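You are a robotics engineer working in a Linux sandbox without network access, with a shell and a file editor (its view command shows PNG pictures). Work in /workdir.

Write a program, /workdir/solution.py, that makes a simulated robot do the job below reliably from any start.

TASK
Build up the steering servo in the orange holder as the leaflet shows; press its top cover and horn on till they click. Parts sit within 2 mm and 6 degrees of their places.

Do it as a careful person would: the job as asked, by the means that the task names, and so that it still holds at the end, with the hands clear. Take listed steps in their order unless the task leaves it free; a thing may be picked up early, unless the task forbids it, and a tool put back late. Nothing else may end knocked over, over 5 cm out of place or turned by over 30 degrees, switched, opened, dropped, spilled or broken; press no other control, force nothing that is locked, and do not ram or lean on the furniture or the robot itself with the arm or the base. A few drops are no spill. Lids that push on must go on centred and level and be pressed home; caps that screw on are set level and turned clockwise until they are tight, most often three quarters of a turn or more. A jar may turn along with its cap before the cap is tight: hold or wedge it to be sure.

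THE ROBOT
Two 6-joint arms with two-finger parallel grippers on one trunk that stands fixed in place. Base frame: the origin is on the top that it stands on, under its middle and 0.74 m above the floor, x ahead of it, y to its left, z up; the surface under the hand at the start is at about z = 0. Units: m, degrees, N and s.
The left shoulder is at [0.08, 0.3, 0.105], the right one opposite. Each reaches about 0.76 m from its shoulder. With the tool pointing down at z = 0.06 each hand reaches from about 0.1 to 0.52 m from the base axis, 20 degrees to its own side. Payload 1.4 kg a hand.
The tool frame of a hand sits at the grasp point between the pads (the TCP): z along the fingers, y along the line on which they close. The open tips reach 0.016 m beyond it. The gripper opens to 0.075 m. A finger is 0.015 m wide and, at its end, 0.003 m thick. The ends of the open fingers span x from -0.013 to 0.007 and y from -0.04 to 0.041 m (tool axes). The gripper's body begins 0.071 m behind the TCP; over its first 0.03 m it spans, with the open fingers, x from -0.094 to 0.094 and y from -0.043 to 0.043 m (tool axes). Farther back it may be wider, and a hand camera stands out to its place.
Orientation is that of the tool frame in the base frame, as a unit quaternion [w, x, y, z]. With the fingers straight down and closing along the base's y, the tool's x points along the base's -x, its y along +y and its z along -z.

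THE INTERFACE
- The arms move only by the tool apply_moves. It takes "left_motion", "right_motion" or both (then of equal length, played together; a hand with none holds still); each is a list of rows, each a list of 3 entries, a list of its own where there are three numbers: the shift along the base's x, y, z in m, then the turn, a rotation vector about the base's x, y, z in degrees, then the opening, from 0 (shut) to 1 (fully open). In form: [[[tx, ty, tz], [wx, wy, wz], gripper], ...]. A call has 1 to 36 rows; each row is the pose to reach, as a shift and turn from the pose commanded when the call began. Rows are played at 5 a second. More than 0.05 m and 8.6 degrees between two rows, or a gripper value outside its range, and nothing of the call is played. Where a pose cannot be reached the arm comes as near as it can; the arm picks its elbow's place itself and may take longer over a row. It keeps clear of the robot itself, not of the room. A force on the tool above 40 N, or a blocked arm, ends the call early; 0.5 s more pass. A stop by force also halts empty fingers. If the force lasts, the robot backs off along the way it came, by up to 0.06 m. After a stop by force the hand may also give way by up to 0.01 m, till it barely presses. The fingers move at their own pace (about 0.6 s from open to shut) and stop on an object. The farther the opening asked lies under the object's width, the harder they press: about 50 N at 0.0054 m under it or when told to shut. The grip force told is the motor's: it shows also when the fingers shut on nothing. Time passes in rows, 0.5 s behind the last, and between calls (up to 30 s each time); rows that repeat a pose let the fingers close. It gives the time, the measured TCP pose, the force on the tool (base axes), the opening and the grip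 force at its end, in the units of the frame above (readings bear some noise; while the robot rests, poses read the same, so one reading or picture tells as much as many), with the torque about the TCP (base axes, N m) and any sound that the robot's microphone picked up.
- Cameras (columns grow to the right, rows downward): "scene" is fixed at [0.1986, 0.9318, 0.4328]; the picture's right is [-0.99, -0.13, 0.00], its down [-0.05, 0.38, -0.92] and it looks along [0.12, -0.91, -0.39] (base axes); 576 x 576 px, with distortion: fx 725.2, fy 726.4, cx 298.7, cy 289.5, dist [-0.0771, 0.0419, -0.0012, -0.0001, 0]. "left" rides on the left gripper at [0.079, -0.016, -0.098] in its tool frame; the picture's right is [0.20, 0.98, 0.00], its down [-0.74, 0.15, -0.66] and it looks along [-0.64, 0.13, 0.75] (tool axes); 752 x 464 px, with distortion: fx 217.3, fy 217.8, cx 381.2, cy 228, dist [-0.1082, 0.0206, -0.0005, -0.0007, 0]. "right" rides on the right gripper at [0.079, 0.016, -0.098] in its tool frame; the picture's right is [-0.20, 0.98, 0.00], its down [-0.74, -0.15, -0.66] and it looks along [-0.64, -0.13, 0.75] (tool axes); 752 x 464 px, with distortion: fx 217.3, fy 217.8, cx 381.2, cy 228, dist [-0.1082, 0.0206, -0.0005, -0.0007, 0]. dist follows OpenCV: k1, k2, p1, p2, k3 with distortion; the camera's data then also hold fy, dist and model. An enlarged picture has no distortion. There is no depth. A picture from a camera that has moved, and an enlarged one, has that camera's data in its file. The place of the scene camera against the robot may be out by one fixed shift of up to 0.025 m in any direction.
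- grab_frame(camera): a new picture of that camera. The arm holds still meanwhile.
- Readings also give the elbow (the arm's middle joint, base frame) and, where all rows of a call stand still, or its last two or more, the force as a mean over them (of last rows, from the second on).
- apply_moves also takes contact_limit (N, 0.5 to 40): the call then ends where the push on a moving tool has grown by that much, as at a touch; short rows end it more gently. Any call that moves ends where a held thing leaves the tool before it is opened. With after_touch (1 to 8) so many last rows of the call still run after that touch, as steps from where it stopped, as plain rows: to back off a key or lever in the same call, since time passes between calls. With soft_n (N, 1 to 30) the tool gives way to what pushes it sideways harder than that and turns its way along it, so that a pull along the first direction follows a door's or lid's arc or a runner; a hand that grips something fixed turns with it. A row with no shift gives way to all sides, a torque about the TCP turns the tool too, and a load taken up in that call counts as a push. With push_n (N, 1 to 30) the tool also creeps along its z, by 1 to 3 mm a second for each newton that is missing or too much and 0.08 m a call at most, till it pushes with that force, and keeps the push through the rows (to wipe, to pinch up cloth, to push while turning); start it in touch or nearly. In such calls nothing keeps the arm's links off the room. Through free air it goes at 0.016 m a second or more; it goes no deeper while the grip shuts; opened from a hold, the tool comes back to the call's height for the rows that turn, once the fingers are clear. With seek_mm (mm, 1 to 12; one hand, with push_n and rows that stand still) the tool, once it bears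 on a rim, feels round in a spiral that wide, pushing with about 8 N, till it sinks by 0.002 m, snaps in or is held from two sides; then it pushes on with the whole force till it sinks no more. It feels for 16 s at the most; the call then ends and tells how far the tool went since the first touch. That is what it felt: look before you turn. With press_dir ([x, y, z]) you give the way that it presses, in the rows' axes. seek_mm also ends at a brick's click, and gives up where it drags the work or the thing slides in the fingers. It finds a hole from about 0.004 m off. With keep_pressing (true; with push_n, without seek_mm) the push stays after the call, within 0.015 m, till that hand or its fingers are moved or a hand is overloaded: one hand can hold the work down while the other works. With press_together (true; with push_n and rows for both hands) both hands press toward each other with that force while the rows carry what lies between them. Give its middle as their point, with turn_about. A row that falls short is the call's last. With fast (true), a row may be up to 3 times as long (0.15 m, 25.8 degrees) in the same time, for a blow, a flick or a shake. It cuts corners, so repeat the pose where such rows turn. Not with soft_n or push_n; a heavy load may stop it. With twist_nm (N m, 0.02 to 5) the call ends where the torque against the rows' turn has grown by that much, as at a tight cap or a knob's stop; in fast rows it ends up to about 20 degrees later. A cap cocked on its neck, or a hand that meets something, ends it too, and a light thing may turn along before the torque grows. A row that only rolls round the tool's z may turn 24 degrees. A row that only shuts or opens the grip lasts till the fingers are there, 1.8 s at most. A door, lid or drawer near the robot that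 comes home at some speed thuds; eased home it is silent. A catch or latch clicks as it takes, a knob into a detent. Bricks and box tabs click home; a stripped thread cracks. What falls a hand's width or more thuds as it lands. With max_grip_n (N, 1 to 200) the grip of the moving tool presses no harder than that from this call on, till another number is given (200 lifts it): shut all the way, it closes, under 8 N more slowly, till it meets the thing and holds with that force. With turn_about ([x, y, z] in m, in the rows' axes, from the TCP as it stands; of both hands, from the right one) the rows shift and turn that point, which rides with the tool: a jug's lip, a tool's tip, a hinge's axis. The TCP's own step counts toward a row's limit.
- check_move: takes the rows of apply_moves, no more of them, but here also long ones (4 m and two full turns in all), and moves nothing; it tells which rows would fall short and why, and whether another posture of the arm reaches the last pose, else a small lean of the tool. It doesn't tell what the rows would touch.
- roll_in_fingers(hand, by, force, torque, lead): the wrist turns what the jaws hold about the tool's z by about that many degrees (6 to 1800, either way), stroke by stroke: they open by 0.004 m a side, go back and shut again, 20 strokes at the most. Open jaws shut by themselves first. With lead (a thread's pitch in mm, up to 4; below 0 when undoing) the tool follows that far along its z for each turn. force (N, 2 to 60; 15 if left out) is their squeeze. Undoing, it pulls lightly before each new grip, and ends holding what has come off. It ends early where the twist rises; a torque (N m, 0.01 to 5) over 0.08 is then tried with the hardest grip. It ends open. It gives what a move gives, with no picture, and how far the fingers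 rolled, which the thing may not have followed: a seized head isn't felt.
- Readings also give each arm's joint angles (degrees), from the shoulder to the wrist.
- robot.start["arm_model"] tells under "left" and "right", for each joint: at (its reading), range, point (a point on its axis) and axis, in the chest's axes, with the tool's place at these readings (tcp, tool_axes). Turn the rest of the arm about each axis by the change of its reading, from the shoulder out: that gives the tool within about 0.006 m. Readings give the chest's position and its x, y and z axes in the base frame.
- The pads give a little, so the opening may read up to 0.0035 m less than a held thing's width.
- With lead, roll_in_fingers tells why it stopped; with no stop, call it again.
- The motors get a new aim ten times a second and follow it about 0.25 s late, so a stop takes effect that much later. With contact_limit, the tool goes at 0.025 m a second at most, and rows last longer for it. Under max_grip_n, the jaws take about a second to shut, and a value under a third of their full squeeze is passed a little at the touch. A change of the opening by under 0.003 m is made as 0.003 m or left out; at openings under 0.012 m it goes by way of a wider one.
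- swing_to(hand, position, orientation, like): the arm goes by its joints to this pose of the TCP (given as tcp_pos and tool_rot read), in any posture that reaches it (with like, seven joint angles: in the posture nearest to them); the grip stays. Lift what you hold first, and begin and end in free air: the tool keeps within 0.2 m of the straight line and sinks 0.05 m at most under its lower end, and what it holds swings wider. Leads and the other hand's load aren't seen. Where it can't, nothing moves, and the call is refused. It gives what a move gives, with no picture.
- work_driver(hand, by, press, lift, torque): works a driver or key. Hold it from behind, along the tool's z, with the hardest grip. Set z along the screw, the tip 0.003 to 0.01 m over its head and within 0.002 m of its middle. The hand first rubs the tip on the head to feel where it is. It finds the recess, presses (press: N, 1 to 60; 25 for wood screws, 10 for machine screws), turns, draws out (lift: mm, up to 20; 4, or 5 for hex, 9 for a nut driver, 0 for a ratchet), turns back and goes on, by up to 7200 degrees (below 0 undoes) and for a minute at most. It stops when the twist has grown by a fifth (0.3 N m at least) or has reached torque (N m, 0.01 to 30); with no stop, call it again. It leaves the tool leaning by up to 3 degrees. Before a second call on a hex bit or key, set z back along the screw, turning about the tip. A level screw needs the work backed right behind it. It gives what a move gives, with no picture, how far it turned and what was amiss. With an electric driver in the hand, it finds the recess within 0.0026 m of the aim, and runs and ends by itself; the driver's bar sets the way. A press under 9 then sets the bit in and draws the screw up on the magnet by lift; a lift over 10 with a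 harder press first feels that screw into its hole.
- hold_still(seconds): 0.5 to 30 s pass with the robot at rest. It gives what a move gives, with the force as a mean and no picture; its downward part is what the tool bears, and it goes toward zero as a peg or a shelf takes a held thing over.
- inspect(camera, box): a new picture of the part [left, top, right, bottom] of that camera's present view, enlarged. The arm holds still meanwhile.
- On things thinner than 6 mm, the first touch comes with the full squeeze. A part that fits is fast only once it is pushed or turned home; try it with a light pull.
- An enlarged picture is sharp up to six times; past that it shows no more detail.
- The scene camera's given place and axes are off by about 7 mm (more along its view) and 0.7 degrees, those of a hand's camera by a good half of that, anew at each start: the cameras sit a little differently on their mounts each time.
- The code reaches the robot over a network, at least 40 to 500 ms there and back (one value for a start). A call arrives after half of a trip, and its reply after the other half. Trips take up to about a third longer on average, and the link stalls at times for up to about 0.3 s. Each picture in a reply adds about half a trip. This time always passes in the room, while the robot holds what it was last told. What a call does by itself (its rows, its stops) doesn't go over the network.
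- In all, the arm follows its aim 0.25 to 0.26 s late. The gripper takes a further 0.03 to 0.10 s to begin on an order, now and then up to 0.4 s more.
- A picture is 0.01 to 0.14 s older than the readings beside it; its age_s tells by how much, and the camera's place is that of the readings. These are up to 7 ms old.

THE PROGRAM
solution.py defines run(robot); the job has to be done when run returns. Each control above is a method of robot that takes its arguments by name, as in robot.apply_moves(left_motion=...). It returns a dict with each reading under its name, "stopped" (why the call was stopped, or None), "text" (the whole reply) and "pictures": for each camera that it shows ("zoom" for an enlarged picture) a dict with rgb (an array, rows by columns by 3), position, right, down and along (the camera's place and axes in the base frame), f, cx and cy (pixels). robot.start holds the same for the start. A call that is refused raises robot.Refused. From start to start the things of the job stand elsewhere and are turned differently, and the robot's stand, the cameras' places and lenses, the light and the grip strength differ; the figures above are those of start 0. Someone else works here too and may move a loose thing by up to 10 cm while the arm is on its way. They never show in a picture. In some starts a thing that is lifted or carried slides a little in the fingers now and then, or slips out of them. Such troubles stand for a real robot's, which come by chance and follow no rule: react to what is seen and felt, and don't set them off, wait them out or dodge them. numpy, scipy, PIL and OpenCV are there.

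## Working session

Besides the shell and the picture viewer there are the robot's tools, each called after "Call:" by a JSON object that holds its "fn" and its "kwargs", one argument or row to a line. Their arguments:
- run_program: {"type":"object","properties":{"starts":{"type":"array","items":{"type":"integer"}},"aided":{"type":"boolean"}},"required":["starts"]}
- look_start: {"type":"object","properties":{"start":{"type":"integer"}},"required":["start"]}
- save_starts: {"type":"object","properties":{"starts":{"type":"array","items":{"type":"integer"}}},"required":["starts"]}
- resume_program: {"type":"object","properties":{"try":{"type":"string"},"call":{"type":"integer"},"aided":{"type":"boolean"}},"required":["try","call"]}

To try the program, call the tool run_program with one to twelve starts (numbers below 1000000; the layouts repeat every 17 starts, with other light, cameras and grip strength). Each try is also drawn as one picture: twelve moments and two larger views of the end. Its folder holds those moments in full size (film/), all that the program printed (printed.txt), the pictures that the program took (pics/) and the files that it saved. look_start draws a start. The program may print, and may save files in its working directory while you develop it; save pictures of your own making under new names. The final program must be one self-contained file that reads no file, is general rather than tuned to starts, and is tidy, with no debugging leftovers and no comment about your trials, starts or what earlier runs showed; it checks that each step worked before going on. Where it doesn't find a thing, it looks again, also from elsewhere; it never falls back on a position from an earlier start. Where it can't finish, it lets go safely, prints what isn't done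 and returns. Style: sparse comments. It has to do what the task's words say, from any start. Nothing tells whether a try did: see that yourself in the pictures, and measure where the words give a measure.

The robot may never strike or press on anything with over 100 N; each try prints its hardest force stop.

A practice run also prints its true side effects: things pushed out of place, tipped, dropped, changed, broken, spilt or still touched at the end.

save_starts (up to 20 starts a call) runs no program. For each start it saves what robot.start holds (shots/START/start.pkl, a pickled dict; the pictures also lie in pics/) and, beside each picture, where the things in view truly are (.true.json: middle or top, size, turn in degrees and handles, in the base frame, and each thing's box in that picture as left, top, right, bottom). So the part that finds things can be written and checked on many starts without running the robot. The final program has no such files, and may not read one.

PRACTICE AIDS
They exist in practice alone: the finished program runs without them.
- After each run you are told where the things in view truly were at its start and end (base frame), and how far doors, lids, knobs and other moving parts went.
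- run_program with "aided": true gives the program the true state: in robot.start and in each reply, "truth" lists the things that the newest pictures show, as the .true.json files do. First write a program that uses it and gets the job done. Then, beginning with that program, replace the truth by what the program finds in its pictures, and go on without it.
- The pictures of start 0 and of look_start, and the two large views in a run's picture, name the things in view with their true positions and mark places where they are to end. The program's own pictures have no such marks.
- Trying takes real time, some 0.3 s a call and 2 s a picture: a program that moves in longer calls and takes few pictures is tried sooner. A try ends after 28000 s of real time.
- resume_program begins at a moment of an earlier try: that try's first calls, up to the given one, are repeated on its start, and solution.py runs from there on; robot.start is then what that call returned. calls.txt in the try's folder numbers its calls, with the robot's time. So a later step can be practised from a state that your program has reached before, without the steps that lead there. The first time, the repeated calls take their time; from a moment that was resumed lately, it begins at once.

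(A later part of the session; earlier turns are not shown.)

```bash
cd /workdir && cat src/e_bench.py
```

```text
# ---------------------------------------------------------------- finding things and getting about

CRUISE = 135.0
LEANS = (0, 8, 16, 24, 32, 40)
FIXED, NEAR, LOOSE = (0.02, 0.02, 0.02, 0.01, 0.01, 0.01), (3, 3, 0.2, 0.1, 0.1, 5), (60, 60, 0.4, 0.2, 0.2, 30)
BODY = np.r_[grid((-80, -35, 10), (-66, -22, 22, 66), (-45, -70)), grid((-80, -35, 10, 55), (-43, 0, 43), (-71, -101)),
             grid([95], (-35, 0, 35), [-84]), grid((60, 105), (-35, 0, 35), (-100, -135)),
             ring(45, -130, -44, n=8), ring(45, -200, -44, n=8)]


def finger_points(gap):
    """Points on the outside of the fingers, in the tool frame."""
    z = np.r_[np.arange(TIP, 0, -4), np.arange(0, -41, -8)]
    far, thick = -3.3 - 1.25 * (TIP - z), np.interp(-z, (-TIP, 0, 40), (3, 6, 30))
    finger = np.concatenate([np.c_[7 + (far - 7) * t, gap / 2 + thick * u, z] for t in (0, 0.5, 1) for u in (0, 1 - t / 2)])
    return np.r_[finger, finger * [1, -1, 1]]


def azimuth(arm, p):
    """The direction from an arm's base to a point."""
    return np.degrees(np.arctan2(p[1] - arm.base[1], p[0] - arm.base[0]))


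def column(arm, T, top=CRUISE):
    """Poses from T up to the height top, leaning outward only as far as the arm needs."""
    inward, enough = rot([0, 0, azimuth(arm, T[:3, 3])])[:, 1], min(arm.slack(T), 6) - 1
    poses = []
    for p in np.linspace(T[:3, 3], np.maximum(T[:3, 3], (-1e4, -1e4, top)), 4):
        leaning = (frame(rot(-inward * lean) @ T[:3, :3], p) for lean in range(0, 31, 3))
        poses.append(next((P for P in leaning if arm.slack(P) > enough), frame(T[:3, :3], p)))
    return poses


class Bench:
    """What is known of the bench, and how the arms look at it and move over it."""

    def __init__(self, robot):
        self.arms = [Arm(robot, side) for side in ('left', 'right')]
        self.holder, self.block, self.leaflet, self.mast = make_holder(), make_block(), make_leaflet(), make_mast()
        self.fixtures = [self.leaflet, self.mast] + [make_pedestal(arm.base) for arm in self.arms]
        self.parts = make_parts()
        self.case, self.fitted = self.parts[0], []

    @property
    def things(self):
        return [t for t in [self.holder, self.block] + self.fixtures + self.parts if t.pose is not None]

    def seat(self, part):
        if part is self.case:
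            return raised(self.holder.pose, FLOOR)
        return self.case.pose @ flat(part.seat[0], 0, part.seat[1])

    def home(self, part):
        return self.block.pose @ flat(*part.peg, PEG_SEAT)

    def support(self, p):
        """The height of what lies under a point."""
        tops = [(self.case, (33, 16), FLOOR + DECK)] * bool(self.fitted) + [(self.holder, (62, 40), FLOOR), (self.block, (80, 50), 12.0)]
        return next((top for thing, half, top in tops
                     if thing.pose is not None and (np.abs(carry(inv(thing.pose), p)[:2]) < half).all()), 0.0)

    def perch(self, arm, direction):
        return hand(carry(flat(*arm.base, 0, direction), (180, 0, 175)), direction, 10)

    def outward(self, arm):
        return 1 if arm.side == 'left' else -1

    def park(self, arm):
        T = self.perch(arm, 15 * self.outward(arm))
        if norm(T[:3, 3] - arm.pose[:3, 3]) > 20:
            self.travel(arm, T)

    def take_turn(self, arm):
        """Gets the other arm out of the way."""
        for other in self.arms:
            if other is not arm:
                self.park(other)

    def clearance(self, arm, q, gap, spare=(), floor=-10):
        """The least distance from the arm at these joint readings to the mat and to all but the spared things."""
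        (elbow, wrist, _), T = arm.links(q), arm.true(q)
        P = np.r_[finger_points(gap), BODY]
        if arm.load and arm.load not in spare:
            P = np.r_[P, carry(arm.load.held, arm.load.points[::4])]
        P, forearm = carry(T, P), np.linspace(elbow[:3, 3], wrist[:3, 3], 6)
        gaps = [carry(T, BODY)[:, 2].min() - 4]
        for thing in self.things:
            if thing in (self.leaflet, self.mast):
                gaps += [thing.distance(P) - 6, thing.distance(forearm) - 45]
            elif thing not in spare and thing is not arm.load:
                gaps.append(thing.distance(P, floor))
        return min(gaps)

    def comfort(self, arm, T, gap, spare=(), floor=-10, lift=25):
        """The least margin, of the joints and to other things, at a pose and on the way up from it, which is straight at first."""
        slack = 2 * min(arm.slack(T), arm.slack(raised(T, lift))) - 6
        if slack < 0:
            return slack - 10
        poses = [T] + column(arm, raised(T, lift))[::3]
        return min(slack, 12, 2 * arm.slack(poses[-1]) - 2, *(self.clearance(arm, arm.solve(P), gap, spare, floor) for P in poses))

    def room(self, arm, way, steps):
        """The least clearance, and the least height of the hand, along a way through these joint readings."""
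        qs = np.concatenate([np.linspace(a, b, steps + 1)[1:] for a, b in zip(way, way[1:])])
        return min(self.clearance(arm, q, arm.gap) for q in qs), min(arm.true(q)[2, 3] for q in qs)

    def rise(self, arm, top=CRUISE):
        if arm.pose[2, 3] < top - 10:
            arm.follow([arm.solve(T) for T in column(arm, arm.moved((0, 0, arm.lag)), top)[1:]], pace=20)

    def travel(self, arm, T):
        """Goes up, over and down to a pose, by a way that is free."""
        self.rise(arm)
        start, end = arm.joints(arm.aim), arm.solve(T)
        tucked = [np.r_[q[0], arm.solve(self.perch(arm, q[0]))[1:4], 0, q[5]] for q in (start, end)]
        ways = [[end], [np.r_[end[0], start[1:]], end], [np.r_[start[0], end[1:]], end], [*tucked, end]]
        arm.follow(max(ways, key=lambda way: min(20, *np.subtract(self.room(arm, [start] + way, 8), (0, 95)))))
        arm.settle()

    def ferry(self, arm, T):
        """Carries the load to a pose by the lowest way that is free."""
        under = arm.pose[2, 3] - arm.load.bottom(arm.pose @ arm.load.held)
        for top in under + np.array([50, 70, 90]):
            clearance, height = self.room(arm, [arm.solve(column(arm, arm.pose, top)[-1]), arm.solve(T)], 24)
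            if clearance > 12 and height > under + 40:
                self.rise(arm, top)
                arm.follow([arm.solve(T)], pace=20)
                return arm.settle()
        self.travel(arm, column(arm, T)[-1])
        arm.line(T, pace=15)

    def prepare(self, arm):
        """Makes way for an arm. At its first use it finds its fingertips and the holder."""
        self.take_turn(arm)
        for view in () if arm.calibrated and arm.oriented else self.views([arm]):
            if arm.calibrated and (self.holder.pose is None or self.spot(view, self.holder, FIXED)):
                break
        if not arm.calibrated:
            raise Trouble(f'the {arm.side} camera cannot make out the fingertips')
        arm.oriented = True

    def views(self, arms=None):
        """Wide pictures over the whole bench, from one arm after the other."""
        for arm in arms or self.arms:
            self.take_turn(arm)
            arm.grip = FULL_GAP
            for direction in (-10, -35, -60, -85, 25):
                T = self.perch(arm, direction * self.outward(arm))
                if self.clearance(arm, arm.solve(T), FULL_GAP) > 15:
                    self.travel(arm, T)
                    if not arm.calibrated:
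                        arm.calibrate()
                    yield View(arm)

    def lookouts(self, p, rolls, leans=LEANS):
        """Brings an open hand over a point, turned in one way after the other."""
        for roll in rolls:
            for arm, lean in itertools.product(sorted(self.arms, key=lambda a: norm(a.base - p[:2])), leans):
                T = hand((p[0], p[1], CRUISE), azimuth(arm, p) + roll, lean)
                if self.comfort(arm, T, FULL_GAP, lift=0) > 2:
                    self.prepare(arm)
                    arm.grip = FULL_GAP
                    self.travel(arm, T)
                    yield arm
                    break

    def measure(self, arm, thing, guess, reach, turns, hiding=()):
        """Fits a thing's outlines in an enlarged picture, less what these solids hide; None if they do not fit."""
        shot = arm.zoom(carry(inv(arm.pose) @ guess, thing.points), reach + 3)
        shot.hidden += [shot.hull(inv(arm.camera), P)[1] for P in hiding]
        slant = 0.3 + 3 * np.sqrt(np.trace(arm.cov[:6, :6]) / np.sum(Arm.SPREAD[:6] ** 2))
        fit = match(shot, [inv(arm.camera) @ guess], thing.model, reach, turns, slant)
        lean = tilt(inv(guess) @ arm.camera @ fit.T)
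        return fit if fit.quality > 0.55 and fit.count >= 25 and lean < 2 + 2 * slant else None

    def sight(self, arm, thing, guess=None, reach=4.0, turns=(0,), doubt=LOOSE):
        """Looks closely for a thing near a pose; a good fit places the thing and corrects the arm."""
        if thing.tumbled:
            return self.track(arm, thing, reach + 2)
        guess = thing.pose if guess is None else guess
        hiding = [carry(part.pose, P) for part in self.fitted for P in part.solids] if thing is self.holder else ()
        fit = self.measure(arm, thing, guess, reach, turns, hiding)
        if fit:
            place = thing.pose if doubt is FIXED else level(arm.camera @ fit.T, guess[2, 3])
            thing.pose = level(arm.correct(fit, thing.size, place, doubt), guess[2, 3])
            arm.oriented |= thing is self.holder
            for part in self.parts:
                if part.pegged and thing is self.block:
                    part.pose = self.home(part)
        return fit

    def screened(self, view, p):
        """Whether a point lies in or behind something that stands on the bench for good."""
        ray = np.linspace(view.camera[:3, 3], p, 60)
        return any(thing.pose is not None and thing.distance(ray) < 0 for thing in self.fixtures)

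    def taken(self, part, pose):
        """Whether a part seen here would rather be another one."""
        return part in self.parts and any(other is not part and other.pose is not None and abs(other.across - part.across) < 2
                                          and (np.abs(other.pose[:3, 3] - pose[:3, 3]) < (8, 8, 4 if other in self.fitted else 40)).all()
                                          for other in self.parts)

    def spot(self, view, thing, doubt=LOOSE):
        """Looks closely at what could be the thing, standing upright, in a wide picture."""
        for guess in view.guesses(thing)[:3]:
            if self.screened(view, guess[:3, 3]) or self.taken(thing, guess):
                continue
            if doubt is FIXED:
                guess = flat(*guess[:3, 3], heading(thing.pose))
            turns = thing.turns if thing in self.parts else np.arange(-8, 9, 4)
            if self.sight(view.arm, thing, guess, 20, turns, doubt):
                return True
        return False

    def locate(self, arm, thing, doubt=LOOSE):
        """Finds a thing from where the arm is: near its known place, else anywhere in view."""
        return self.sight(arm, thing, None, 25, (-4, 0, 4), doubt) or not thing.tumbled and self.spot(View(arm), thing, doubt)

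    def orient(self, arm, p):
        """Corrects the arm by the holder and the block, if they are near a point."""
        for thing, doubt, reach in ((self.holder, FIXED, 260), (self.block, LOOSE, 150)):
            if thing.pose is not None and norm(thing.pose[:2, 3] - p[:2]) < reach:
                self.locate(arm, thing, doubt)

    def seated(self, arm, part, seat):
        """Counts a part as fitted if it is seen to sit on its seat."""
        top = part.seat[1] + part.points[:, 2].max()
        shaft = [carry(self.case.pose, drum(4.3, top, part.mouth, OUTPUT_PIN))] if DECK + 25 < top < part.mouth > DECK + 30 else []
        thing = Thing(part.name, case_model(RIM - FLOOR + 1), part.solids) if part is self.case else part
        fit = self.measure(arm, thing, seat, 6, part.turns if part.period < 45 else (0,), shaft)
        if not fit:
            return False
        seen = arm.camera @ fit.T
        ray = seen[:3, 3] - arm.camera[:3, 3]
        miss, ray = seen[:3, 3] - seat[:3, 3], ray / norm(ray)
        miss -= ray * (miss[:2] @ ray[:2]) / (ray[:2] @ ray[:2] + 0.05)
        if norm(miss[:2]) > 2 or miss[2] > 2.5:
            return False
        part.pose = level(seen, FLOOR) if part is self.case else seat
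        self.fitted.append(part)
        return True

    def peek(self, arm, part, p):
        """A coarse picture of a spot, less the other loose parts, with its camera."""
        shot, T = arm.zoom(carry(inv(arm.pose), [p]), part.size / 2 + 28), inv(arm.camera)
        for other in self.parts:
            if other is not part and other.pose is not None and other not in self.fitted and norm(other.pose[:2, 3] - p[:2]) < 70:
                shot.hidden += [shot.hull(T @ other.pose, P)[1] for P in other.solids]
        return shot.shrunk(min(1, part.detail * norm(carry(T, p)) / shot.f[0])), arm.camera

    def track(self, arm, part, reach):
        """Looks closely for a part that lies askew."""
        shot, camera = self.peek(arm, part, carry(part.pose, part.middle))
        fit = match(shot, [inv(camera) @ part.pose], part.rough, reach, slant=4)
        if fit.quality > 0.5 and fit.count >= 15:
            part.pose = arm.correct(fit, 5, part.pose, (2, 2, 2, 4, 4, 4))
            return fit

    def examine(self, part, p):
        """What is seen of a part near a point from three sides."""
        looks = []
        for arm in self.lookouts(p, (0, 80, -80), LEANS[2:]):
            self.orient(arm, p)
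            looks.append(self.peek(arm, part, p))
        return recognise(part, looks, recognise(part, looks, p, 20).place, 5) if looks else Finding(0, 0, p, None)

    def lay(self, part, finding):
        """The pose of a part that was found, made level and put on what lies under it if it nearly is."""
        R = finding.pose[:3, :3]
        if not part.period and tilt(R) > 90:
            R = R @ rot([180, 0, 0])
        if tilt(R) < 9:
            R = rot([0, 0, heading(R)])
        pose = frame(R, finding.place - R @ part.middle)
        over = part.bottom(pose) - self.support(finding.place)
        return raised(pose, -over if over < 7 else 0)

    def comb(self, arm, part, count):
        """Looks for a lost part on its seat, on its peg and at so many of the spots round about where the mat is hidden."""
        self.orient(arm, part.last)
        if not part.clicks and norm(self.seat(part)[:2, 3] - part.last[:2]) < 40 and self.seated(arm, part, self.seat(part)):
            return True
        if part.peg and norm(self.home(part)[:2, 3] - part.last[:2]) < 40 and self.sight(arm, part, self.home(part), 4, part.turns, NEAR):
            part.pegged = True
            return True
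        view, spots = View(arm), part.last + sorted(grid(range(-280, 281, 28), range(-280, 281, 28), [0]), key=norm)
        spots[:, 2] = [self.support(p) + part.middle[2] for p in spots]
        spots = spots[view.cover(spots, grid(range(-12, 13, 3), range(-12, 13, 3), [0])) > 0.05]
        spots = itertools.islice((p for p in spots if not self.screened(view, p)), count)
        findings = [f for p in spots for f in [recognise(part, [self.peek(arm, part, p)], p, 20)] if not self.taken(part, f.pose)]
        for _ in range(3):
            best = max(findings, key=lambda f: f.merit, default=None)
            if best is None or best.quality < 0.55:
                break
            findings = [f for f in findings if norm(f.place[:2] - best.place[:2]) > 15]
            found = self.examine(part, best.place)
            if found.quality > (0.64 if count < 50 else 0.56) and not self.taken(part, found.pose):
                part.pose = self.lay(part, found)
                return True
        return False

    def search(self, things):
        for thing in things:
            if thing.pose is None and thing.last is not None:
                for arm, count in zip(self.lookouts(thing.last, (0, 75, -75)), (14, 40, 70)):
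                    if self.comb(arm, thing, count) if thing in self.parts else self.spot(View(arm), thing):
                        break
        missing = [thing for thing in things if thing.pose is None]
        for view in self.views() if missing else ():
            missing = [thing for thing in missing if not self.spot(view, thing)]
            if not missing:
                break
        if missing:
            raise Trouble('cannot find the ' + ', the '.join(thing.name for thing in missing))

    def survey(self):
        for arm in self.arms:
            arm.grip = FULL_GAP
            arm.follow([arm.solve(self.perch(arm, arm.joints(arm.read)[0]))])
        seen = []
        for view in self.views():
            seen.append(view)
            for thing in (self.holder, self.block):
                if thing.pose is None:
                    self.spot(view, thing)
            if len(seen) >= 5 and self.holder.pose is not None:
                break
        self.leaflet.pose = agreement(seen, self.leaflet, grid(range(250, 851, 15), range(-510, 511, 15), [0]), np.arange(-180, 1, 5))[1]
        self.adjust_leaflet(seen)
        self.search([self.holder, self.block] + [part for part in self.parts if not part.peg])
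        self.adjust_leaflet(seen + [View(self.read_holder())])

    def adjust_leaflet(self, views):
        T, near = self.leaflet.pose, range(-30, 31, 3)
        self.leaflet.pose = agreement(views, self.leaflet, T[:3, 3] + grid(near, near, [0]), heading(T) + np.arange(-8, 9))[1]

    def read_holder(self):
        """Turns the holder's x toward OUTPUT: its lettering is then on the side of -y. Gives the arm that read it."""
        for arm in self.lookouts(self.holder.pose[:3, 3], (60, -60, 90, -90, 0)):
            fit = self.locate(arm, self.holder) and self.sight(arm, self.holder)
            if fit:
                ink = [self.ink(fit, side) for side in (-1, 1)]
                if max(ink) > 0.06 and min(ink) < max(ink) / 3:
                    self.holder.pose = self.holder.pose @ flat(0, 0, 0, 0 if ink[0] > ink[1] else 180)
                    return arm
        raise Trouble('cannot read the holder')

    def ink(self, fit, side):
        uv = fit.shot.project(fit.T, grid(np.arange(-35, 35, 0.25), side * np.arange(27, 35, 0.25), [FLOOR]))
        strip = sample(fit.shot.ch, uv.reshape(280, -1, 2))[..., 0]
        marks = cv2.morphologyEx(strip, cv2.MORPH_BLACKHAT, np.ones((9, 9))) > 0.15
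        return np.mean(marks.ravel() & fit.shot.shows(uv))
```

```bash
cd /workdir && cat src/f_job.py; for f in x/trace.py x/drop.py x/slips.py x/safe.py x/hop.py rec.py; do echo "#### $f"; cat $f; done
```

```text
# ---------------------------------------------------------------- the job

PAD = np.array([2.0, 0.0, 13.0])
PROBES = ((0, 0), (0, 0), (-1, 0), (1, 0), (-2, 0), (2, 0), (0, 0.8), (0, -0.8), (-3, 0), (3, 0))
STEEP_LEANS = range(-36, 45, 8)
TRIES = 12


def righting(held):
    """The lean of the hand that makes its load most upright, and the tilt that is left."""
    wanted = np.degrees(np.arctan2(-held[0, 2], -held[2, 2]))
    lean = np.clip(wanted, STEEP_LEANS[0], STEEP_LEANS[-1])
    return lean, abs(wanted - lean)


class Job(Bench):

    def grasp(self, part, pose, yaw, lean):
        """The tool pose that holds a part lying at this pose, with the fingertips off what is under it."""
        T = hand(carry(pose, (0, 0, part.height)), yaw, lean) @ frame(None, -PAD)
        floor = part.bottom(pose) - (6 if part.pegged else 0)
        return raised(T, max(floor - carry(T, finger_points(0))[:, 2].min(), -2 if tilt(pose) > 4 else 0))

    def best_seating(self, arm, part, held):
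        """The margin and the pose of the best way to turn a held part on its seat."""
        seat, facing = self.seat(part), heading(inv(held) @ frame(DOWN))
        if part.period >= 45:
            turns = np.arange(0, 360, part.period)
        else:
            turns = [a - facing for a in range(0, 360, 15) if abs(wrap(a, 180)) <= part.leeway]
        options = []
        for a in turns:
            pose = seat @ flat(0, 0, 0, a)
            margin = self.comfort(arm, pose @ inv(held), part.across + 7, [part, self.holder] + self.fitted, lift=part.stroke + 18)
            options.append((margin - 0.02 * abs(wrap(a + facing, 180)) - 0.5 * (abs(wrap(a + facing)) > 90), pose))
        return max(options, key=lambda o: o[0])

    def plan(self, part, pose):
        """The rating, arm, yaw and lean of the best grasp; below zero the part cannot go straight to its seat."""
        floor, square, askew, options = part.bottom(pose), part.yaw(pose), tilt(pose) > 4, []
        spare = [part] + (self.fitted if floor > DECK - 3 else [])
        for arm, lean in itertools.product(self.arms, STEEP_LEANS if askew else LEANS):
            ahead = azimuth(arm, pose[:3, 3])
            for yaws in [ahead + np.arange(-105, 106, 15)] if square is None else [[square], [square + 180]]:
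                take, yaw = max((self.comfort(arm, self.grasp(part, pose, a, lean), part.opening, spare, floor)
                                 - 0.005 * abs(wrap(a - ahead)), a) for a in yaws)
                held = inv(self.grasp(part, pose, yaw, lean)) @ pose
                if take <= -4:
                    rating = take - 400
                elif askew:
                    rating = 4 * min(take, 3) - 100 - 0.5 * righting(held)[1] - 0.05 * abs(lean - righting(held)[0]) - 0.02 * abs(lean)
                else:
                    put = self.best_seating(arm, part, held)[0]
                    rating = (take - 200 if take <= 0 else take - 100 if put <= 1 else 20 + min(take, put) + 0.1 * (take + put)) - 0.2 * lean
                failures = sum(a is arm and abs(wrap(y - yaw)) < 20 and abs(b - lean) < 10 for a, y, b in part.tried)
                options.append((rating - (arm is not self.arms[0]) - 6 * failures, arm, yaw, lean))
        return max(options, key=lambda o: o[0])

    def approach(self, part):
        """Brings an open hand over a part, and follows if that has been moved."""
        for _ in range(5):
            rating, arm, yaw, lean = self.plan(part, part.pose)
            if rating < -390:
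                part.lose(part.pose)
                raise Trouble(f'the {part.name} is out of reach')
            self.prepare(arm)
            arm.grip, before, base = part.opening, part.pose, self.block if part.pegged else part
            self.travel(arm, column(arm, self.grasp(part, part.pose, yaw, lean))[-1])
            if part.tumbled:
                self.orient(arm, part.pose[:3, 3])
            if not self.locate(arm, base):
                base.lose(base.pose)
                raise Trouble(f'the {base.name} is not where it was')
            moved = twist(inv(before) @ part.pose)
            if norm(moved[:3]) < 8 and (norm(moved[3:]) < 5 or not part.boxy):
                break
        return arm, yaw, lean

    def touch_down(self, arm, way):
        """Goes down till the hand bears lightly, by this way at the most."""
        firm, lowest = max(arm.lag, 1.5) + 3, arm.pose[2, 3] - way
        while arm.lag < firm and arm.pose[2, 3] > lowest:
            arm.step((0, 0, -2), pace=2)

    def surround(self, arm, part, yaw, lean):
        """Gets the fingers round a part, looking at it after each step. Close to what it lies on, they go the last bit by feel."""
        goal = self.grasp(part, part.pose, yaw, lean)
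        by_feel = 4 * (not part.pegged and carry(goal, finger_points(0))[:, 2].min() < part.bottom(part.pose) + 2)
        arm.line(raised(goal, 34 if part.tumbled else 22), pace=20)
        for attempt in range(9):
            turns = part.turns if part.period < 45 and not attempt else (0,)
            if not self.sight(arm, part, turns=turns, doubt=NEAR) and not self.sight(arm, part, None, 9, part.turns, NEAR):
                if not (part.tumbled and attempt):
                    part.lose(part.pose)
                    raise Trouble(f'the {part.name} is not where it was')
            if part.yaw(part.pose) is not None:
                yaw += wrap(part.yaw(part.pose) - yaw, 180)
            goal = raised(self.grasp(part, part.pose, yaw, lean), by_feel)
            miss = twist(inv(goal) @ arm.pose)
            if (np.abs(miss[:3] - [0, 0, 0.3]) < np.array([1.5, 0.8, 1.0]) + (0.25 if part.tumbled else 0.1) * attempt).all():
                return self.touch_down(arm, 1.5 * by_feel)
            if arm.lag > 12:
                break
            d, turn = arm.toward(goal)
            arm.step(d + [0, 0, 0 if attempt else arm.lag], turn)
        part.lose(part.pose)
        raise Trouble(f'cannot get the fingers round the {part.name}')

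    def take(self, part):
        arm, yaw, lean = self.approach(part)
        part.tried.append((arm, yaw, lean))
        self.surround(arm, part, yaw, lean)
        arm.set_gap(0, max_grip_n=part.force)
        if abs(arm.gap + 1 - part.width) > (3 if part.tumbled else 1.6):
            arm.set_gap(part.opening)
            part.lose(part.pose)
            raise Trouble(f'the fingers missed the {part.name}')
        stood = inv(arm.pose) @ part.pose
        off_middle = carry(stood, (0, 0, part.height))[1]
        part.held, part.pegged, arm.load, arm.clicked = shifted(stood, (0, -off_middle, 0)), False, part, False
        arm.step((0, 0, 14), pace=4)
        return arm

    def check_load(self, arm):
        """Sees how the part sits in the fingers."""
        part, arm.load = arm.load, None
        shot = arm.zoom(carry(part.held, part.points), 6)
        arm.load = part
        fit = match(shot, [inv(arm.mount) @ part.held], part.model, 3, slant=3)
        if fit.quality < 0.7:
            grip = frame(None, PAD)
            tipped = [inv(arm.mount) @ grip @ frame(rot(v)) @ inv(grip) @ part.held
                      for v in grid((0, -10, 10) if part.width < 30 else [0], range(-24, 25, 8), [0])]
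            other = match(shot, tipped, part.model, 8, part.turns if part.period <= 45 else (0,), 4)
            fit = other if other.quality > fit.quality + 0.08 else fit
        if fit.quality > 0.5:
            part.held = arm.mount @ fit.T
        return fit

    def gauge(self, arm, seat):
        """How far the load is from its seat."""
        if not self.sight(arm, self.holder, doubt=FIXED) and not self.locate(arm, self.holder, FIXED):
            raise Trouble('cannot make out the holder')
        return (arm.pose @ arm.load.held)[:3, 3] - seat[:3, 3]

    def bring(self, arm, seat):
        """Takes the load to just above its guide."""
        part = arm.load
        self.ferry(arm, raised(seat, part.stroke + 20) @ inv(part.held))
        if not self.locate(arm, self.holder, FIXED):
            raise Trouble('cannot make out the holder')
        if part.period < 45:
            seat = flat(*seat[:3, 3], heading(arm.pose @ part.held))
        return seat

    def line_up(self, arm, seat):
        """Centres the load 3 mm over its guide."""
        part = arm.load
        hover = raised(seat, part.stroke + 3)
        for attempt in range(12):
            miss = self.gauge(arm, hover)
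            if attempt and norm(miss[:2]) < 0.4 + 0.07 * attempt and -2 < miss[2] < 3:
                return
            d, turn = arm.toward(hover @ inv(part.held))
            arm.swoop(d * (1 if norm(miss) > 3 else 0.8 if attempt < 3 else 0.5), turn)
        raise Trouble(f'cannot line up the {part.name}')

    def lower(self, arm, seat):
        """Lowers the load till it, or the fingertips, bear lightly; False if it is stopped short."""
        part, free = arm.load, arm.lag
        arm.step((0, 0, -10), pace=2)
        for _ in range(20):
            miss, push = self.gauge(arm, seat), arm.lag - free
            if miss[2] < 1.2 or part.clicks and arm.clicked:
                return True
            if push > 4.5:
                self.check_load(arm)
                tips = max(-carry(inv(part.held), finger_points(0))[:, 2].min(), 0)
                return (arm.pose @ part.held)[2, 3] - seat[2, 3] < max(tips + 3.5, 0 if part.clicks else 0.4 * part.stroke)
            sink = min(7, miss[2] + 4) - max(push, 0) + 1.5 * (push > 2.5)
            arm.step(np.r_[-miss[:2] * (1 if norm(miss[:2]) > 1 else 0.5), -sink], pace=2)
        return False

    def insert(self, arm, seat):
        """Threads the load on. The camera is least sure along its view, so a new try starts a little along that."""
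        part = arm.load
        for probe in PROBES:
            self.check_load(arm)
            target = shifted(seat, rot([0, 0, heading(arm.pose @ frame(DOWN))]) @ np.r_[probe, 0])
            self.line_up(arm, target)
            if self.lower(arm, target):
                return True
            arm.step((0, 0, seat[2, 3] + part.stroke + 6 - (arm.pose @ part.held)[2, 3] + arm.lag), pace=5)
        return False

    def press(self, arm):
        """Pushes the load down in small steps, keeping the hand from tipping, till it clicks."""
        touch, upright = arm.moved(), arm.pose
        for most in (22, 30):
            while not arm.clicked and arm.force[2] < most and arm.lag < 1.8 * most:
                arm.step((0, 0, -3), arm.toward(upright)[1] * 0.7, pace=1.5)
            arm.line(touch, pace=4)
            if arm.clicked:
                return True
        return False

    def release(self, arm):
        arm.load = None
        if arm.lag > 2:
            arm.step((0, 0, arm.lag - 1.5), pace=5)
        arm.set_gap(arm.gap + 8)
        arm.step((0, 0, 25), pace=8)

    def check_seat(self, arm, part, seat):
        """Sees that a part that was let go sits on its seat."""
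        for _ in range(3):
            if not self.sight(arm, self.holder, doubt=FIXED):
                self.locate(arm, self.holder, FIXED)
            if self.seated(arm, part, seat):
                return
            arm.grip = FULL_GAP
            arm.step((0, 0, 12))
        part.lose(seat)
        raise Trouble(f'the {part.name} is not down on its seat')

    def free_spots(self, arm):
        """Poses on the bare mat at which the load can be set down as upright as may be, those between the arms first."""
        part, lean = arm.load, righting(arm.load.held)[0]
        things = [thing for thing in self.things if thing is not part]
        spots = [p for p in grid(range(160, 461, 30), range(-300, 301, 30), [0]) if min(t.distance(p[None]) for t in things) > 60]
        for p in sorted(spots, key=lambda p: norm(p - [260, 0, 0])):
            poses = [hand((0, 0, 0), yaw, lean) @ part.held for yaw in range(0, 360, 30)]
            poses = [shifted(T, p - [*carry(T, part.middle)[:2], part.bottom(T)]) for T in poses]
            clear = max(-carry(poses[0] @ inv(part.held), finger_points(0))[:, 2].min(), 0)
            margins = [self.comfort(arm, raised(T, clear) @ inv(part.held), part.width + 7, [part]) for T in poses]
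            for i in np.argsort(margins)[::-1][:12 if part.boxy and not part.tumbled else 1]:
                if margins[i] > (-1 if part.tumbled else 4):
                    yield poses[i]

    def set_down(self, arm, spots):
        """Puts the load down at the first of these spots that is seen to be bare."""
        part = arm.load
        for pose in itertools.islice(spots, 5):
            goal = pose @ inv(part.held)
            self.travel(arm, column(arm, goal)[-1])
            if View(arm).cover(pose[None, :3, 3] * [1, 1, 0], np.r_[ring(20, 0), ring(45, 0)])[0] < 0.1:
                self.orient(arm, pose[:3, 3])
                arm.line(raised(goal, 18), pace=15)
                self.touch_down(arm, 40)
                if part.tumbled:
                    part.lose(pose)
                else:
                    part.pose = level(pose, 0)
                self.release(arm)
                return
        raise Trouble(f'there is no room for the {part.name}')

    def mount(self, part):
        """Fits a part; False if it was only set down for a better grasp."""
        arm = next((arm for arm in self.arms if arm.load is part), None)
        if not arm:
            self.search([self.block] * part.pegged + [part])
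            if part in self.fitted:
                return True
            arm = self.take(part)
        if part.tumbled:
            self.set_down(arm, self.free_spots(arm))
            return False
        margin, seat = self.best_seating(arm, part, part.held)
        if margin > -1:
            seat = self.bring(arm, seat)
            if self.insert(arm, seat) and (not part.clicks or self.press(arm)):
                part.pose = seat
                if part.clicks:
                    self.fitted.append(part)
                self.release(arm)
                if not part.clicks:
                    self.check_seat(arm, part, seat)
                return True
            print(f'the {part.name} does not go home')
        self.set_down(arm, (pose for pose in self.free_spots(arm) if self.plan(part, level(pose, 0))[0] > 5))
        return False

    def back_off(self):
        for arm in self.arms:
            part = arm.load
            if part and arm.gap < part.width - 4:
                arm.load = None
                part.lose(arm.pose @ part.held)
            if not arm.load and not arm.grip:
                arm.set_gap(arm.gap + 8)
            self.rise(arm)

    def insist(self, step, *arguments):
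        for attempt in range(TRIES):
            try:
                if attempt:
                    self.back_off()
                if step(*arguments) is not False:
                    return True
            except Trouble as trouble:
                print(trouble)
        return False

    def build(self):
        if self.insist(self.survey):
            for part in self.parts:
                if not self.insist(self.mount, part):
                    break

    def unload(self):
        self.back_off()
        for arm in self.arms:
            if arm.load:
                self.set_down(arm, self.free_spots(arm))

    def leave(self):
        self.insist(self.unload)
        for arm in self.arms:
            self.insist(self.park, arm)


def run(robot):
    job = Job(robot)
    job.build()
    job.leave()
    missing = [part.name for part in job.parts if part not in job.fitted]
    print('Not done: ' + ', '.join(missing) if missing else 'The servo is built.')
#### x/trace.py
import pickle,time,copy,os,sys
from PIL import Image
np.set_printoptions(precision=2,suppress=True,linewidth=170)
_print=print
LOGF=open('log.txt','w')
def log(*a): _print(*a,file=LOGF,flush=True)
def print(*a): log('##',*a);_print(str(' '.join(map(str,a)))[:110])
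def xyz(T): return f'({T[0,3]:.1f},{T[1,3]:.1f},{T[2,3]:.1f} yaw {heading(T):.1f} tilt {tilt(T):.1f})'
NPIC=[0];LAST=[None]
_match=match
DEPTH=[0]
def match(shot,T,model,*a,**k):
    DEPTH[0]+=1;f=_match(shot,T,model,*a,**k);DEPTH[0]-=1
    if DEPTH[0]: return f
    if LAST[0] is None or LAST[0].shot is not shot: NPIC[0]+=1
    elif LAST[0].count*LAST[0].quality>f.count*f.quality: return f
    LAST[0]=f
    ok,jpg=cv2.imencode('.jpg',shot.rgb,[cv2.IMWRITE_JPEG_QUALITY,97]);d=dict(shot.__dict__);d.pop('ch');d['rgb']=None
    pickle.dump(dict(shot=d,png=jpg,T=T,a=a,k=k,fit=f.T,model=[p.__dict__ for p in model]),open('f%03d.pkl'%NPIC[0],'wb'))
    return f
def shares(f): return f'f{NPIC[0]:03d} q={f.quality:.2f} n={f.count} ['+' '.join(f'{k}:{v:.2f}' for k,v in sorted(f.share.items()))+']'
def hook(cls,name,after,before=None):
    old=getattr(cls,name,None)
    if old is None: return
    def new(self,*a,**k):
        if before: before(self,*a,**k)
        try: r=old(self,*a,**k)
        except Trouble as e:
            log('  !',name,e,shares(LAST[0]) if LAST[0] else '');raise
        after(self,r,*a,**k);return r
    setattr(cls,name,new)
def nothing(*a,**k): pass
hook(Bench,'measure',lambda s,r,arm,t,*a,**k:log(f'  {arm.side[0]} {t.name} {"ok" if r else "NO"}',xyz(arm.camera@LAST[0].T),shares(LAST[0])))
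hook(Job,'plan',lambda s,r,part,pose,*a,**k:log('== plan',part.name,xyz(pose),round(r[0],1),r[1].side,np.array(r[2:]),'call',s.arms[0].robot.n))
hook(Job,'gauge',lambda s,r,arm,seat:log('    at',rot([0,0,-heading(arm.pose@frame(DOWN))])@r,'tilt %.1f'%tilt(arm.pose@arm.load.held),'lag %.1f'%arm.lag,'f %.1f'%arm.force[2]))
hook(Job,'lower',lambda s,r,arm,*a:log('    lowered',r),lambda s,arm,*a:log('    lower, call',arm.robot.n))
hook(Bench,'comb',lambda s,r,arm,part,*a:log('    comb',r,xyz(part.pose) if r else ''),lambda s,arm,part,*a:log('    combing',part.last,'call',arm.robot.n))
hook(Job,'check_load',lambda s,r,arm,*a,**k:log('    load',arm.load.held[:3,3],'change',twist(inv(arm.was)@arm.load.held),shares(r),'gap %.1f'%arm.gap),lambda s,arm,*a,**k:setattr(arm,'was',arm.load.held))
hook(Job,'check_seat',lambda s,r,arm,part,*a:log('    set',part.name))
hook(Job,'take',lambda s,r,part,*a:log('    took',part.held[:3,3],'gap %.1f'%r.gap,'call',r.robot.n))
hook(Job,'press',lambda s,r,arm:log('    pressed',r,arm.force,'lag %.1f'%arm.lag))
hook(Job,'set_down',lambda s,r,arm,*a:log('    set down'))
hook(Bench,'survey',lambda s,r:log('== survey',*[f'{t.name} {xyz(t.pose)}' for t in things(s) if t.pose is not None and not getattr(t,'pegged',None)]))
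hook(Bench,'track',lambda s,r,arm,part,*a:log(f'  {arm.side[0]} track {"ok" if r else "NO"}',xyz(part.pose),shares(LAST[0])))
hook(Bench,'examine',lambda s,r,part,p:log('    examined',p,'->',r.place,'q %.2f m %.0f'%(r.quality,r.merit),xyz(r.pose) if r.pose is not None else ''))
def pack(s):
    d=dict(s.__dict__);d.pop('ch');d['rgb']=cv2.imencode('.jpg',s.rgb,[cv2.IMWRITE_JPEG_QUALITY,97])[1];return d
_recognise=recognise
def recognise(part,looks,p,reach):
    f=_recognise(part,looks,p,reach)
    if reach>10 and len(looks)>1: NPIC[0]+=1;pickle.dump(dict(part=part.name,p=p,looks=[(pack(s),c) for s,c in looks]),open('r%03d.pkl'%NPIC[0],'wb'));log('      r%03d'%NPIC[0])
    if len(looks)==1 and f.quality>.5: log('      peek',p,'->',f.place,'q %.2f m %.0f tilt %.0f'%(f.quality,f.merit,tilt(f.pose)))
    return f
hook(Arm,'calibrate',lambda s,r:log('  calibrate',s.side,s.calibrated))
def called(s,r,control,**k):
    extra=[l for l in r['text'].split('\n') if not l.startswith(('time','left_','right_','chest','left joints','right joints','stops so far')) and 'f, cx and cy' not in l]
    if control=='apply_moves' and extra or r.get('heard'): log('    >> call',s.robot.n,extra,r.get(s.side+'_tcp_pos'),r.get(s.side+'_opening'))
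hook(Arm,'call',called)
class Counting:
    """Counts calls and keeps the job's state after each, for resumed tries."""
    def __init__(s,r): s.r=r;s.n=0;s.start=r.start;s.Refused=r.Refused;s.job=None;s.f=open('states.pkl','wb')
    def __getattr__(s,k):
        def call(**kw):
            if s.job is not None: pickle.dump((s.n,state(s.job)),s.f);s.f.flush()
            s.n+=1;return getattr(s.r,k)(**kw)
        return call
def things(j): return [j.holder,j.block,j.leaflet]+j.parts
def state(j):
    return dict(arms=[{k:v for k,v in a.__dict__.items() if k not in('robot','wide','load','reply')} for a in j.arms],
      loads=[a.load.name if a.load else None for a in j.arms],fitted=[p.name for p in j.fitted],
      things={t.name:{k:v for k,v in t.__dict__.items() if k in('pose','held','pegged','last')} for t in things(j)})
def restore(j,path,n):
    f=open(path,'rb')
    while True:
        k,st=pickle.load(f)
        if k==n: break
    by={t.name:t for t in things(j)}
    for a,d,l in zip(j.arms,st['arms'],st['loads']): a.__dict__.update(d);a.load=by.get(l)
    for k,d in st['things'].items(): by[k].__dict__.update(d)
    j.fitted=[by[k] for k in st['fitted']]
_init=Bench.__init__
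def init(self,robot):
    robot=Counting(robot);_init(self,robot);robot.job=self
Bench.__init__=init
#### x/drop.py
class Dropping:
    """Opens the fingers for two rows once the countdown of rows with a load is over."""
    def __init__(s,r): s.r=r;s.start=r.start;s.Refused=r.Refused;s.count=None;s.truth=None;s.width=30
    def __getattr__(s,k):
        def call(**kw):
            cut=False
            if k=='apply_moves' and s.count is not None:
                key=next(k for k in kw if k.endswith('_motion'));rows=[list(r) for r in kw[key]]
                if s.count<len(rows):
                    i=s.count;rows=rows[:i+2]+[list(rows[min(i+1,len(rows)-1)]) for _ in range(6)]
                    for r in rows[i:i+3]: r[2]=min((s.width+12)/75,1)
                    kw[key]=rows;s.count=None;cut=True
                else: s.count-=len(rows)
            out=getattr(s.r,k)(**kw)
            if cut: out['stopped']='the held thing left the tool'
            if out.get('truth'): s.truth=out['truth']
            return out
        return call
#### x/slips.py
# Emulated slips: a few parts are let go once during the carry.
_take=Job.take
RNG=[None];DROPS={}
def take(self,part):
    arm=_take(self,part)
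    d=self.arms[0].robot.r
    if part.name in DROPS and DROPS[part.name]:
        DROPS[part.name]-=1;d.width=part.width;d.count=int(RNG[0].integers(2,14));log('== will drop',part.name,d.count)
    return arm
Job.take=take
_comb=Bench.comb
NAMES={'case':'servo case','top cover':'servo top cover','horn':'servo horn'}
def comb(self,arm,part,count):
    r=_comb(self,arm,part,count);tr=self.arms[0].robot.r.truth
    if tr:
        tr=tr['things'] if isinstance(tr,dict) else tr
        nm=NAMES.get(part.name,part.name if part.name in('output gear','ball bearing','dust seal') else 'servo gear')
        log('    TRUTH',[(t['centre'],t['tilt']) for t in tr if t['name']==nm])
    return r
Bench.comb=comb
_run0=run
def run(robot):
    rng=RNG[0]=np.random.default_rng(int(abs(robot.start['left_tcp_pos'][0]*1e4+robot.start['pictures']['left']['f']*1e3)))
    names=[p.name for p in make_parts()]
    for k in rng.choice(range(0,9),4,replace=False): DROPS[names[k]]=1
    _run0(Dropping(robot))
#### x/safe.py
_run=run
def run(robot):
    import traceback
    try: _run(robot)
    except Exception as e: log(traceback.format_exc());_print('CRASH',repr(e)[:100])
#### x/hop.py
def run(robot):
    
    st=pickle.load(open('/workdir/shots/11/start.pkl','rb'));now=robot.start;robot.start=st
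    job=Job(robot);restore(job,'/workdir/runs/018_start11/states.pkl',208)
    arm=job.arms[0];part=arm.load;_print(part.name)
    seat=job.seat(part)
    def g():
        job.sight(arm,job.holder,doubt=FIXED);return (arm.pose@part.held)[:3,3]-seat[:3,3]
    base=arm.true(arm.joints(arm.aim));rng=np.random.default_rng(1)
    for amp,n in ((0,5),(.6,5),(1.2,5),(.6,10)):
        out=[]
        for k in range(7):
            d=np.r_[rng.normal(0,1,2),0];T=shifted(base,d)
            q=arm.solve(T);up=arm.solve(raised(T,8))-q;back=up+amp*np.where(up<-.01,-1,1)
            arm.play([arm.links(q+back*t)[2] for t in np.r_[1,np.linspace(1,0,n)]])
            a=g()-d;r1=arm.pose[:3,3]
            arm.step((0,0,-5),pace=2);b=g()-d
            out.append(np.r_[a,b-a])
        out=np.array(out);_print(amp,n,'mean',out.mean(0),'sd',out.std(0))
    _print(up)
#### rec.py
import sys,re,glob
for d in sorted(glob.glob(f'runs/{sys.argv[1]}_start*'),key=lambda s:int(s.split('start')[1])):
    out=[];last=None
    for l in open(d+'/log.txt'):
        l=l.strip()
        if l.startswith('## '):
            t=l[3:].replace(' slipped out of the fingers',' SLIP').replace('the ','');out.append(('\n   ' if 'SLIP' in t else '')+'['+t+']')
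        elif l.startswith('examined'): out.append('q'+re.search(r'q ([\d.]+) m (\d+)',l).group(1)+'/'+re.search(r'm (\d+)',l).group(1)+'/t'+(re.search(r'tilt (\d+)',l) or [0,'?'])[1])
        elif l.startswith('comb '): out.append('OK' if 'True' in l else 'no')
        elif l.startswith('set down'): out.append('down')
        elif l.startswith('TRUTH') and len(sys.argv)>2: out.append('T'+','.join(re.findall(r'\], (\d+)\)',l)))
        elif l.startswith('Traceback'): out.append('CRASH')
    print(d.split('/')[-1],*out)
```

```bash
cd /workdir && python3 rec.py 028 t; cat st.py v.py
```

```text
028_start27 
   [case SLIP] q0.88/68/t16 OK T17 down q0.99/98/t0 OK T0 
   [white gear SLIP] q0.66/57/t0 OK T0,0,0 
   [ball bearing SLIP] q0.87/56/t0 OK T0 
   [top cover SLIP] q0.85/98/t0 OK T0 down [top cover does not go home] down [The servo is built.]
028_start34 
   [black gear SLIP] q0.71/71/t0 OK T0,0 
   [ball bearing SLIP] q0.91/66/t0 OK T0 [top cover is not where it was] q0.84/97/t0 OK T0 
   [dust seal SLIP] q0.94/46/t0 OK T0 [dust seal is not where it was] q0.95/47/t0 OK T0 [dust seal is not where it was] q0.94/46/t0 OK T0 [fingers missed dust seal] q0.95/47/t0 OK T0 [dust seal is not where it was] q0.95/47/t0 OK T0 [dust seal is not where it was] q0.94/46/t0 OK T0 [fingers missed dust seal] q0.94/47/t0 OK T0 [dust seal is not where it was] q0.93/46/t0 OK T0 [dust seal is not where it was] q0.94/46/t0 OK T0 [dust seal is not where it was] q0.94/46/t0 OK T0 [fingers missed dust seal] q0.94/46/t0 OK T0 [dust seal is not where it was] [Not done: dust seal, horn]
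028_start35 
   [case SLIP] q0.33/21/t123 q0.92/105/t89 OK T90 [case is not where it was] q0.90/98/t89 OK T90 down q0.92/91/t0 OK T0 
   [brass gear SLIP] OK T0,0,0 
   [ball bearing SLIP] q0.87/59/t0 OK T180 
   [dust seal SLIP] q0.93/48/t0 OK T0 [fingers missed dust seal] q0.94/47/t0 OK T0 [fingers missed dust seal] q0.94/48/t0 OK T0 [fingers missed dust seal] q0.94/47/t0 OK T0 [fingers missed dust seal] q0.94/47/t0 OK T0 [fingers missed dust seal] q0.94/47/t0 OK T0 [fingers missed dust seal] q0.93/46/t0 OK T0 [fingers missed dust seal] q0.94/47/t0 OK T0 [fingers missed dust seal] q0.94/47/t0 OK T0 [fingers missed dust seal] q0.91/44/t0 OK T0 [fingers missed dust seal] q0.90/43/t0 OK T0 [fingers missed dust seal] [Not done: dust seal, horn]
028_start36 
   [brass gear SLIP] q0.76/83/t0 OK T0,0,0 [brass gear is not where it was] q0.75/81/t0 OK T0,0,0 [brass gear is not where it was] q0.75/81/t0 OK T0,0,0 [brass gear is not where it was] q0.76/82/t0 OK T0,0,0 [brass gear is not where it was] q0.74/78/t0 OK T0,0,0 [brass gear is not where it was] q0.78/88/t0 OK T0,0,0 [brass gear is not where it was] q0.74/79/t0 OK T0,0,0 [brass gear is not where it was] q0.73/78/t0 OK T0,0,0 [brass gear is not where it was] q0.76/83/t0 OK T0,0,0 [brass gear is not where it was] q0.76/83/t0 OK T0,0,0 [brass gear is not where it was] q0.76/82/t0 OK T0,0,0 
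   [black gear SLIP] q0.70/71/t0 OK T0,0,0 
   [top cover SLIP] CRASH
028_start37 
   [white gear SLIP] q0.67/60/t0 OK T0,0,0 
   [black gear SLIP] q0.73/35/t179 OK T0,0,0 down q0.69/59/t179 OK T0,0,180 [black gear is not where it was] q0.69/61/t179 OK T0,0,180 down q0.82/68/t136 OK T0,0,137 
   [black gear SLIP] q0.75/60/t136 OK T0,0,137 down q0.43/19/t46 q0.71/17/t161 OK T0,0,90 [black gear is not where it was] q0.37/11/t112 no T0,0,90 q0.84/57/t89 OK T0,0,90 down q0.73/74/t0 OK T0,0,0 
   [output gear SLIP] [held thing left tool] OK T0 
   [dust seal SLIP] q0.95/45/t0 OK T180 [fingers missed dust seal] q0.95/45/t0 OK T180 [fingers missed dust seal] q0.95/46/t0 OK T180 [fingers missed dust seal] q0.95/46/t0 OK T180 [fingers missed dust seal] q0.94/45/t0 OK T180 [fingers missed dust seal] q0.94/45/t0 OK T180 [fingers missed dust seal] q0.95/46/t0 OK T180 [fingers missed dust seal] q0.95/46/t0 OK T180 [fingers missed dust seal] q0.95/45/t0 OK T180 [fingers missed dust seal] q0.94/45/t0 OK T180 [fingers missed dust seal] q0.94/44/t0 OK T180 [fingers missed dust seal] [Not done: dust seal, horn]
028_start38 
   [case SLIP] q0.30/13/t179 q0.94/111/t0 OK T0 
   [brass gear SLIP] CRASH
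028_start39 
   [case SLIP] q0.89/82/t45 OK T46 down CRASH
028_start40 
   [brass gear SLIP] q0.67/61/t0 OK T0,0,0 
   [black gear SLIP] OK T0,0,0 
   [output gear SLIP] no T110 q0.59/51/t110 no T110 q0.58/53/t109 OK T110 down no T110 q0.58/39/t111 no T110 q0.74/60/t111 OK T110 down CRASH
028_start41 
   [case SLIP] q0.99/82/t0 OK T0 
   [white gear SLIP] q0.65/57/t0 OK T0,0,0 
   [ball bearing SLIP] q0.90/67/t0 OK T180 [ball bearing is out of reach] q0.90/66/t0 OK T180 [ball bearing is out of reach] q0.90/66/t0 OK T180 [ball bearing is out of reach] q0.90/66/t0 OK T180 [ball bearing is out of reach] q0.90/66/t0 OK T180 [ball bearing is out of reach] q0.90/67/t0 OK T180 [ball bearing is out of reach] q0.90/67/t0 OK T180 [ball bearing is out of reach] q0.90/67/t0 OK T180 [ball bearing is out of reach] q0.90/66/t0 OK T180 [ball bearing is out of reach] q0.90/66/t0 OK T180 [ball bearing is out of reach] q0.90/66/t0 OK T180 [ball bearing is out of reach] [Not done: ball bearing, top cover, dust seal, horn]
028_start42 
   [case SLIP] q0.96/96/t0 OK T0 
   [black gear SLIP] q0.67/56/t179 OK T0,0,180 down q0.77/61/t136 OK T0,0,137 down q0.73/75/t0 OK T0,0,0 
   [output gear SLIP] q0.68/49/t109 OK T110 down q0.69/69/t0 OK T0 [output gear is not where it was] q0.70/70/t0 OK T0 [output gear is not where it was] q0.67/65/t0 OK T0 [output gear is not where it was] q0.68/68/t0 OK T0 [output gear is not where it was] q0.72/75/t0 OK T0 [output gear is not where it was] q0.69/70/t0 OK T0 [output gear is not where it was] q0.70/71/t0 OK T0 [output gear is not where it was] q0.71/73/t0 OK T0 [output gear is not where it was] q0.69/68/t0 OK T0 
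   [dust seal SLIP] q0.62/31/t0 no T0 no T0 q0.61/29/t0 OK T0 [dust seal is not where it was] q0.62/30/t0 no T0 q0.62/30/t0 no T0 q0.62/30/t0 OK T0 [dust seal is not where it was] q0.62/30/t0 q0.54/14/t0 no T0 q0.62/30/t0 no T0 q0.61/30/t0 OK T0 [dust seal is not where it was] q0.62/30/t0 no T0 q0.62/30/t0 no T0 q0.61/30/t0 OK T0 [dust seal is not where it was] q0.62/30/t0 no T0 q0.62/30/t0 no T0 q0.62/31/t0 OK T0 [dust seal is not where it was] q0.63/31/t0 q0.49/12/t0 no T0 q0.62/30/t0 no T0 q0.62/31/t0 OK T0 [dust seal is not where it was] q0.62/30/t0 q0.48/11/t0 no T0 q0.62/30/t0 no T0 q0.62/30/t0 OK T0 [dust seal is not where it was] q0.62/30/t0 q0.52/14/t0 no T0 q0.62/30/t0 no T0 q0.61/30/t0 OK T0 [dust seal is not where it was] q0.62/30/t0 q0.49/12/t0 no T0 q0.61/30/t0 no T0 q0.62/31/t0 OK T0 [dust seal is not where it was] q0.62/30/t0 no T0 q0.62/30/t0 no T0 q0.62/30/t0 OK T0 [dust seal is not where it was] q0.62/30/t0 q0.54/16/t0 no T0 q0.62/30/t0 no T0 q0.61/30/t0 OK T0 [dust seal is not where it was] [Not done: dust seal, horn]
from dev import *
import sys
def states(path):
    f=open(path,'rb');out={}
    while True:
        try: k,st=pickle.load(f)
        except EOFError: break
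        out[k]=st
    return out
if __name__=='__main__':
    S=states(f'runs/{sys.argv[1]}/states.pkl');i=int(sys.argv[4]) if len(sys.argv)>4 else 0
    calls=open(f'runs/{sys.argv[1]}/calls.txt').read().split('\n')
    for k in range(int(sys.argv[2]),int(sys.argv[3])):
        a=S[k]['arms'][i];print(k,a['read'][:3,3],'aim',a['aim'][:3,3],'rot',rotvec(a['read'][:3,:3]@a['aim'][:3,:3].T),'F',a['force'],'gap %.1f'%a['gap'],a['clicked'])
from dev import *
import sys
P=[];o={}
for a in sys.argv[1:]:
    if '=' in a: k,v=a.split('=');o[k]=eval(v)
    elif '_' in a: run=a
    else: P.append(f'runs/{run}/f{int(a):03d}.pkl')
fits(P,**o)
```

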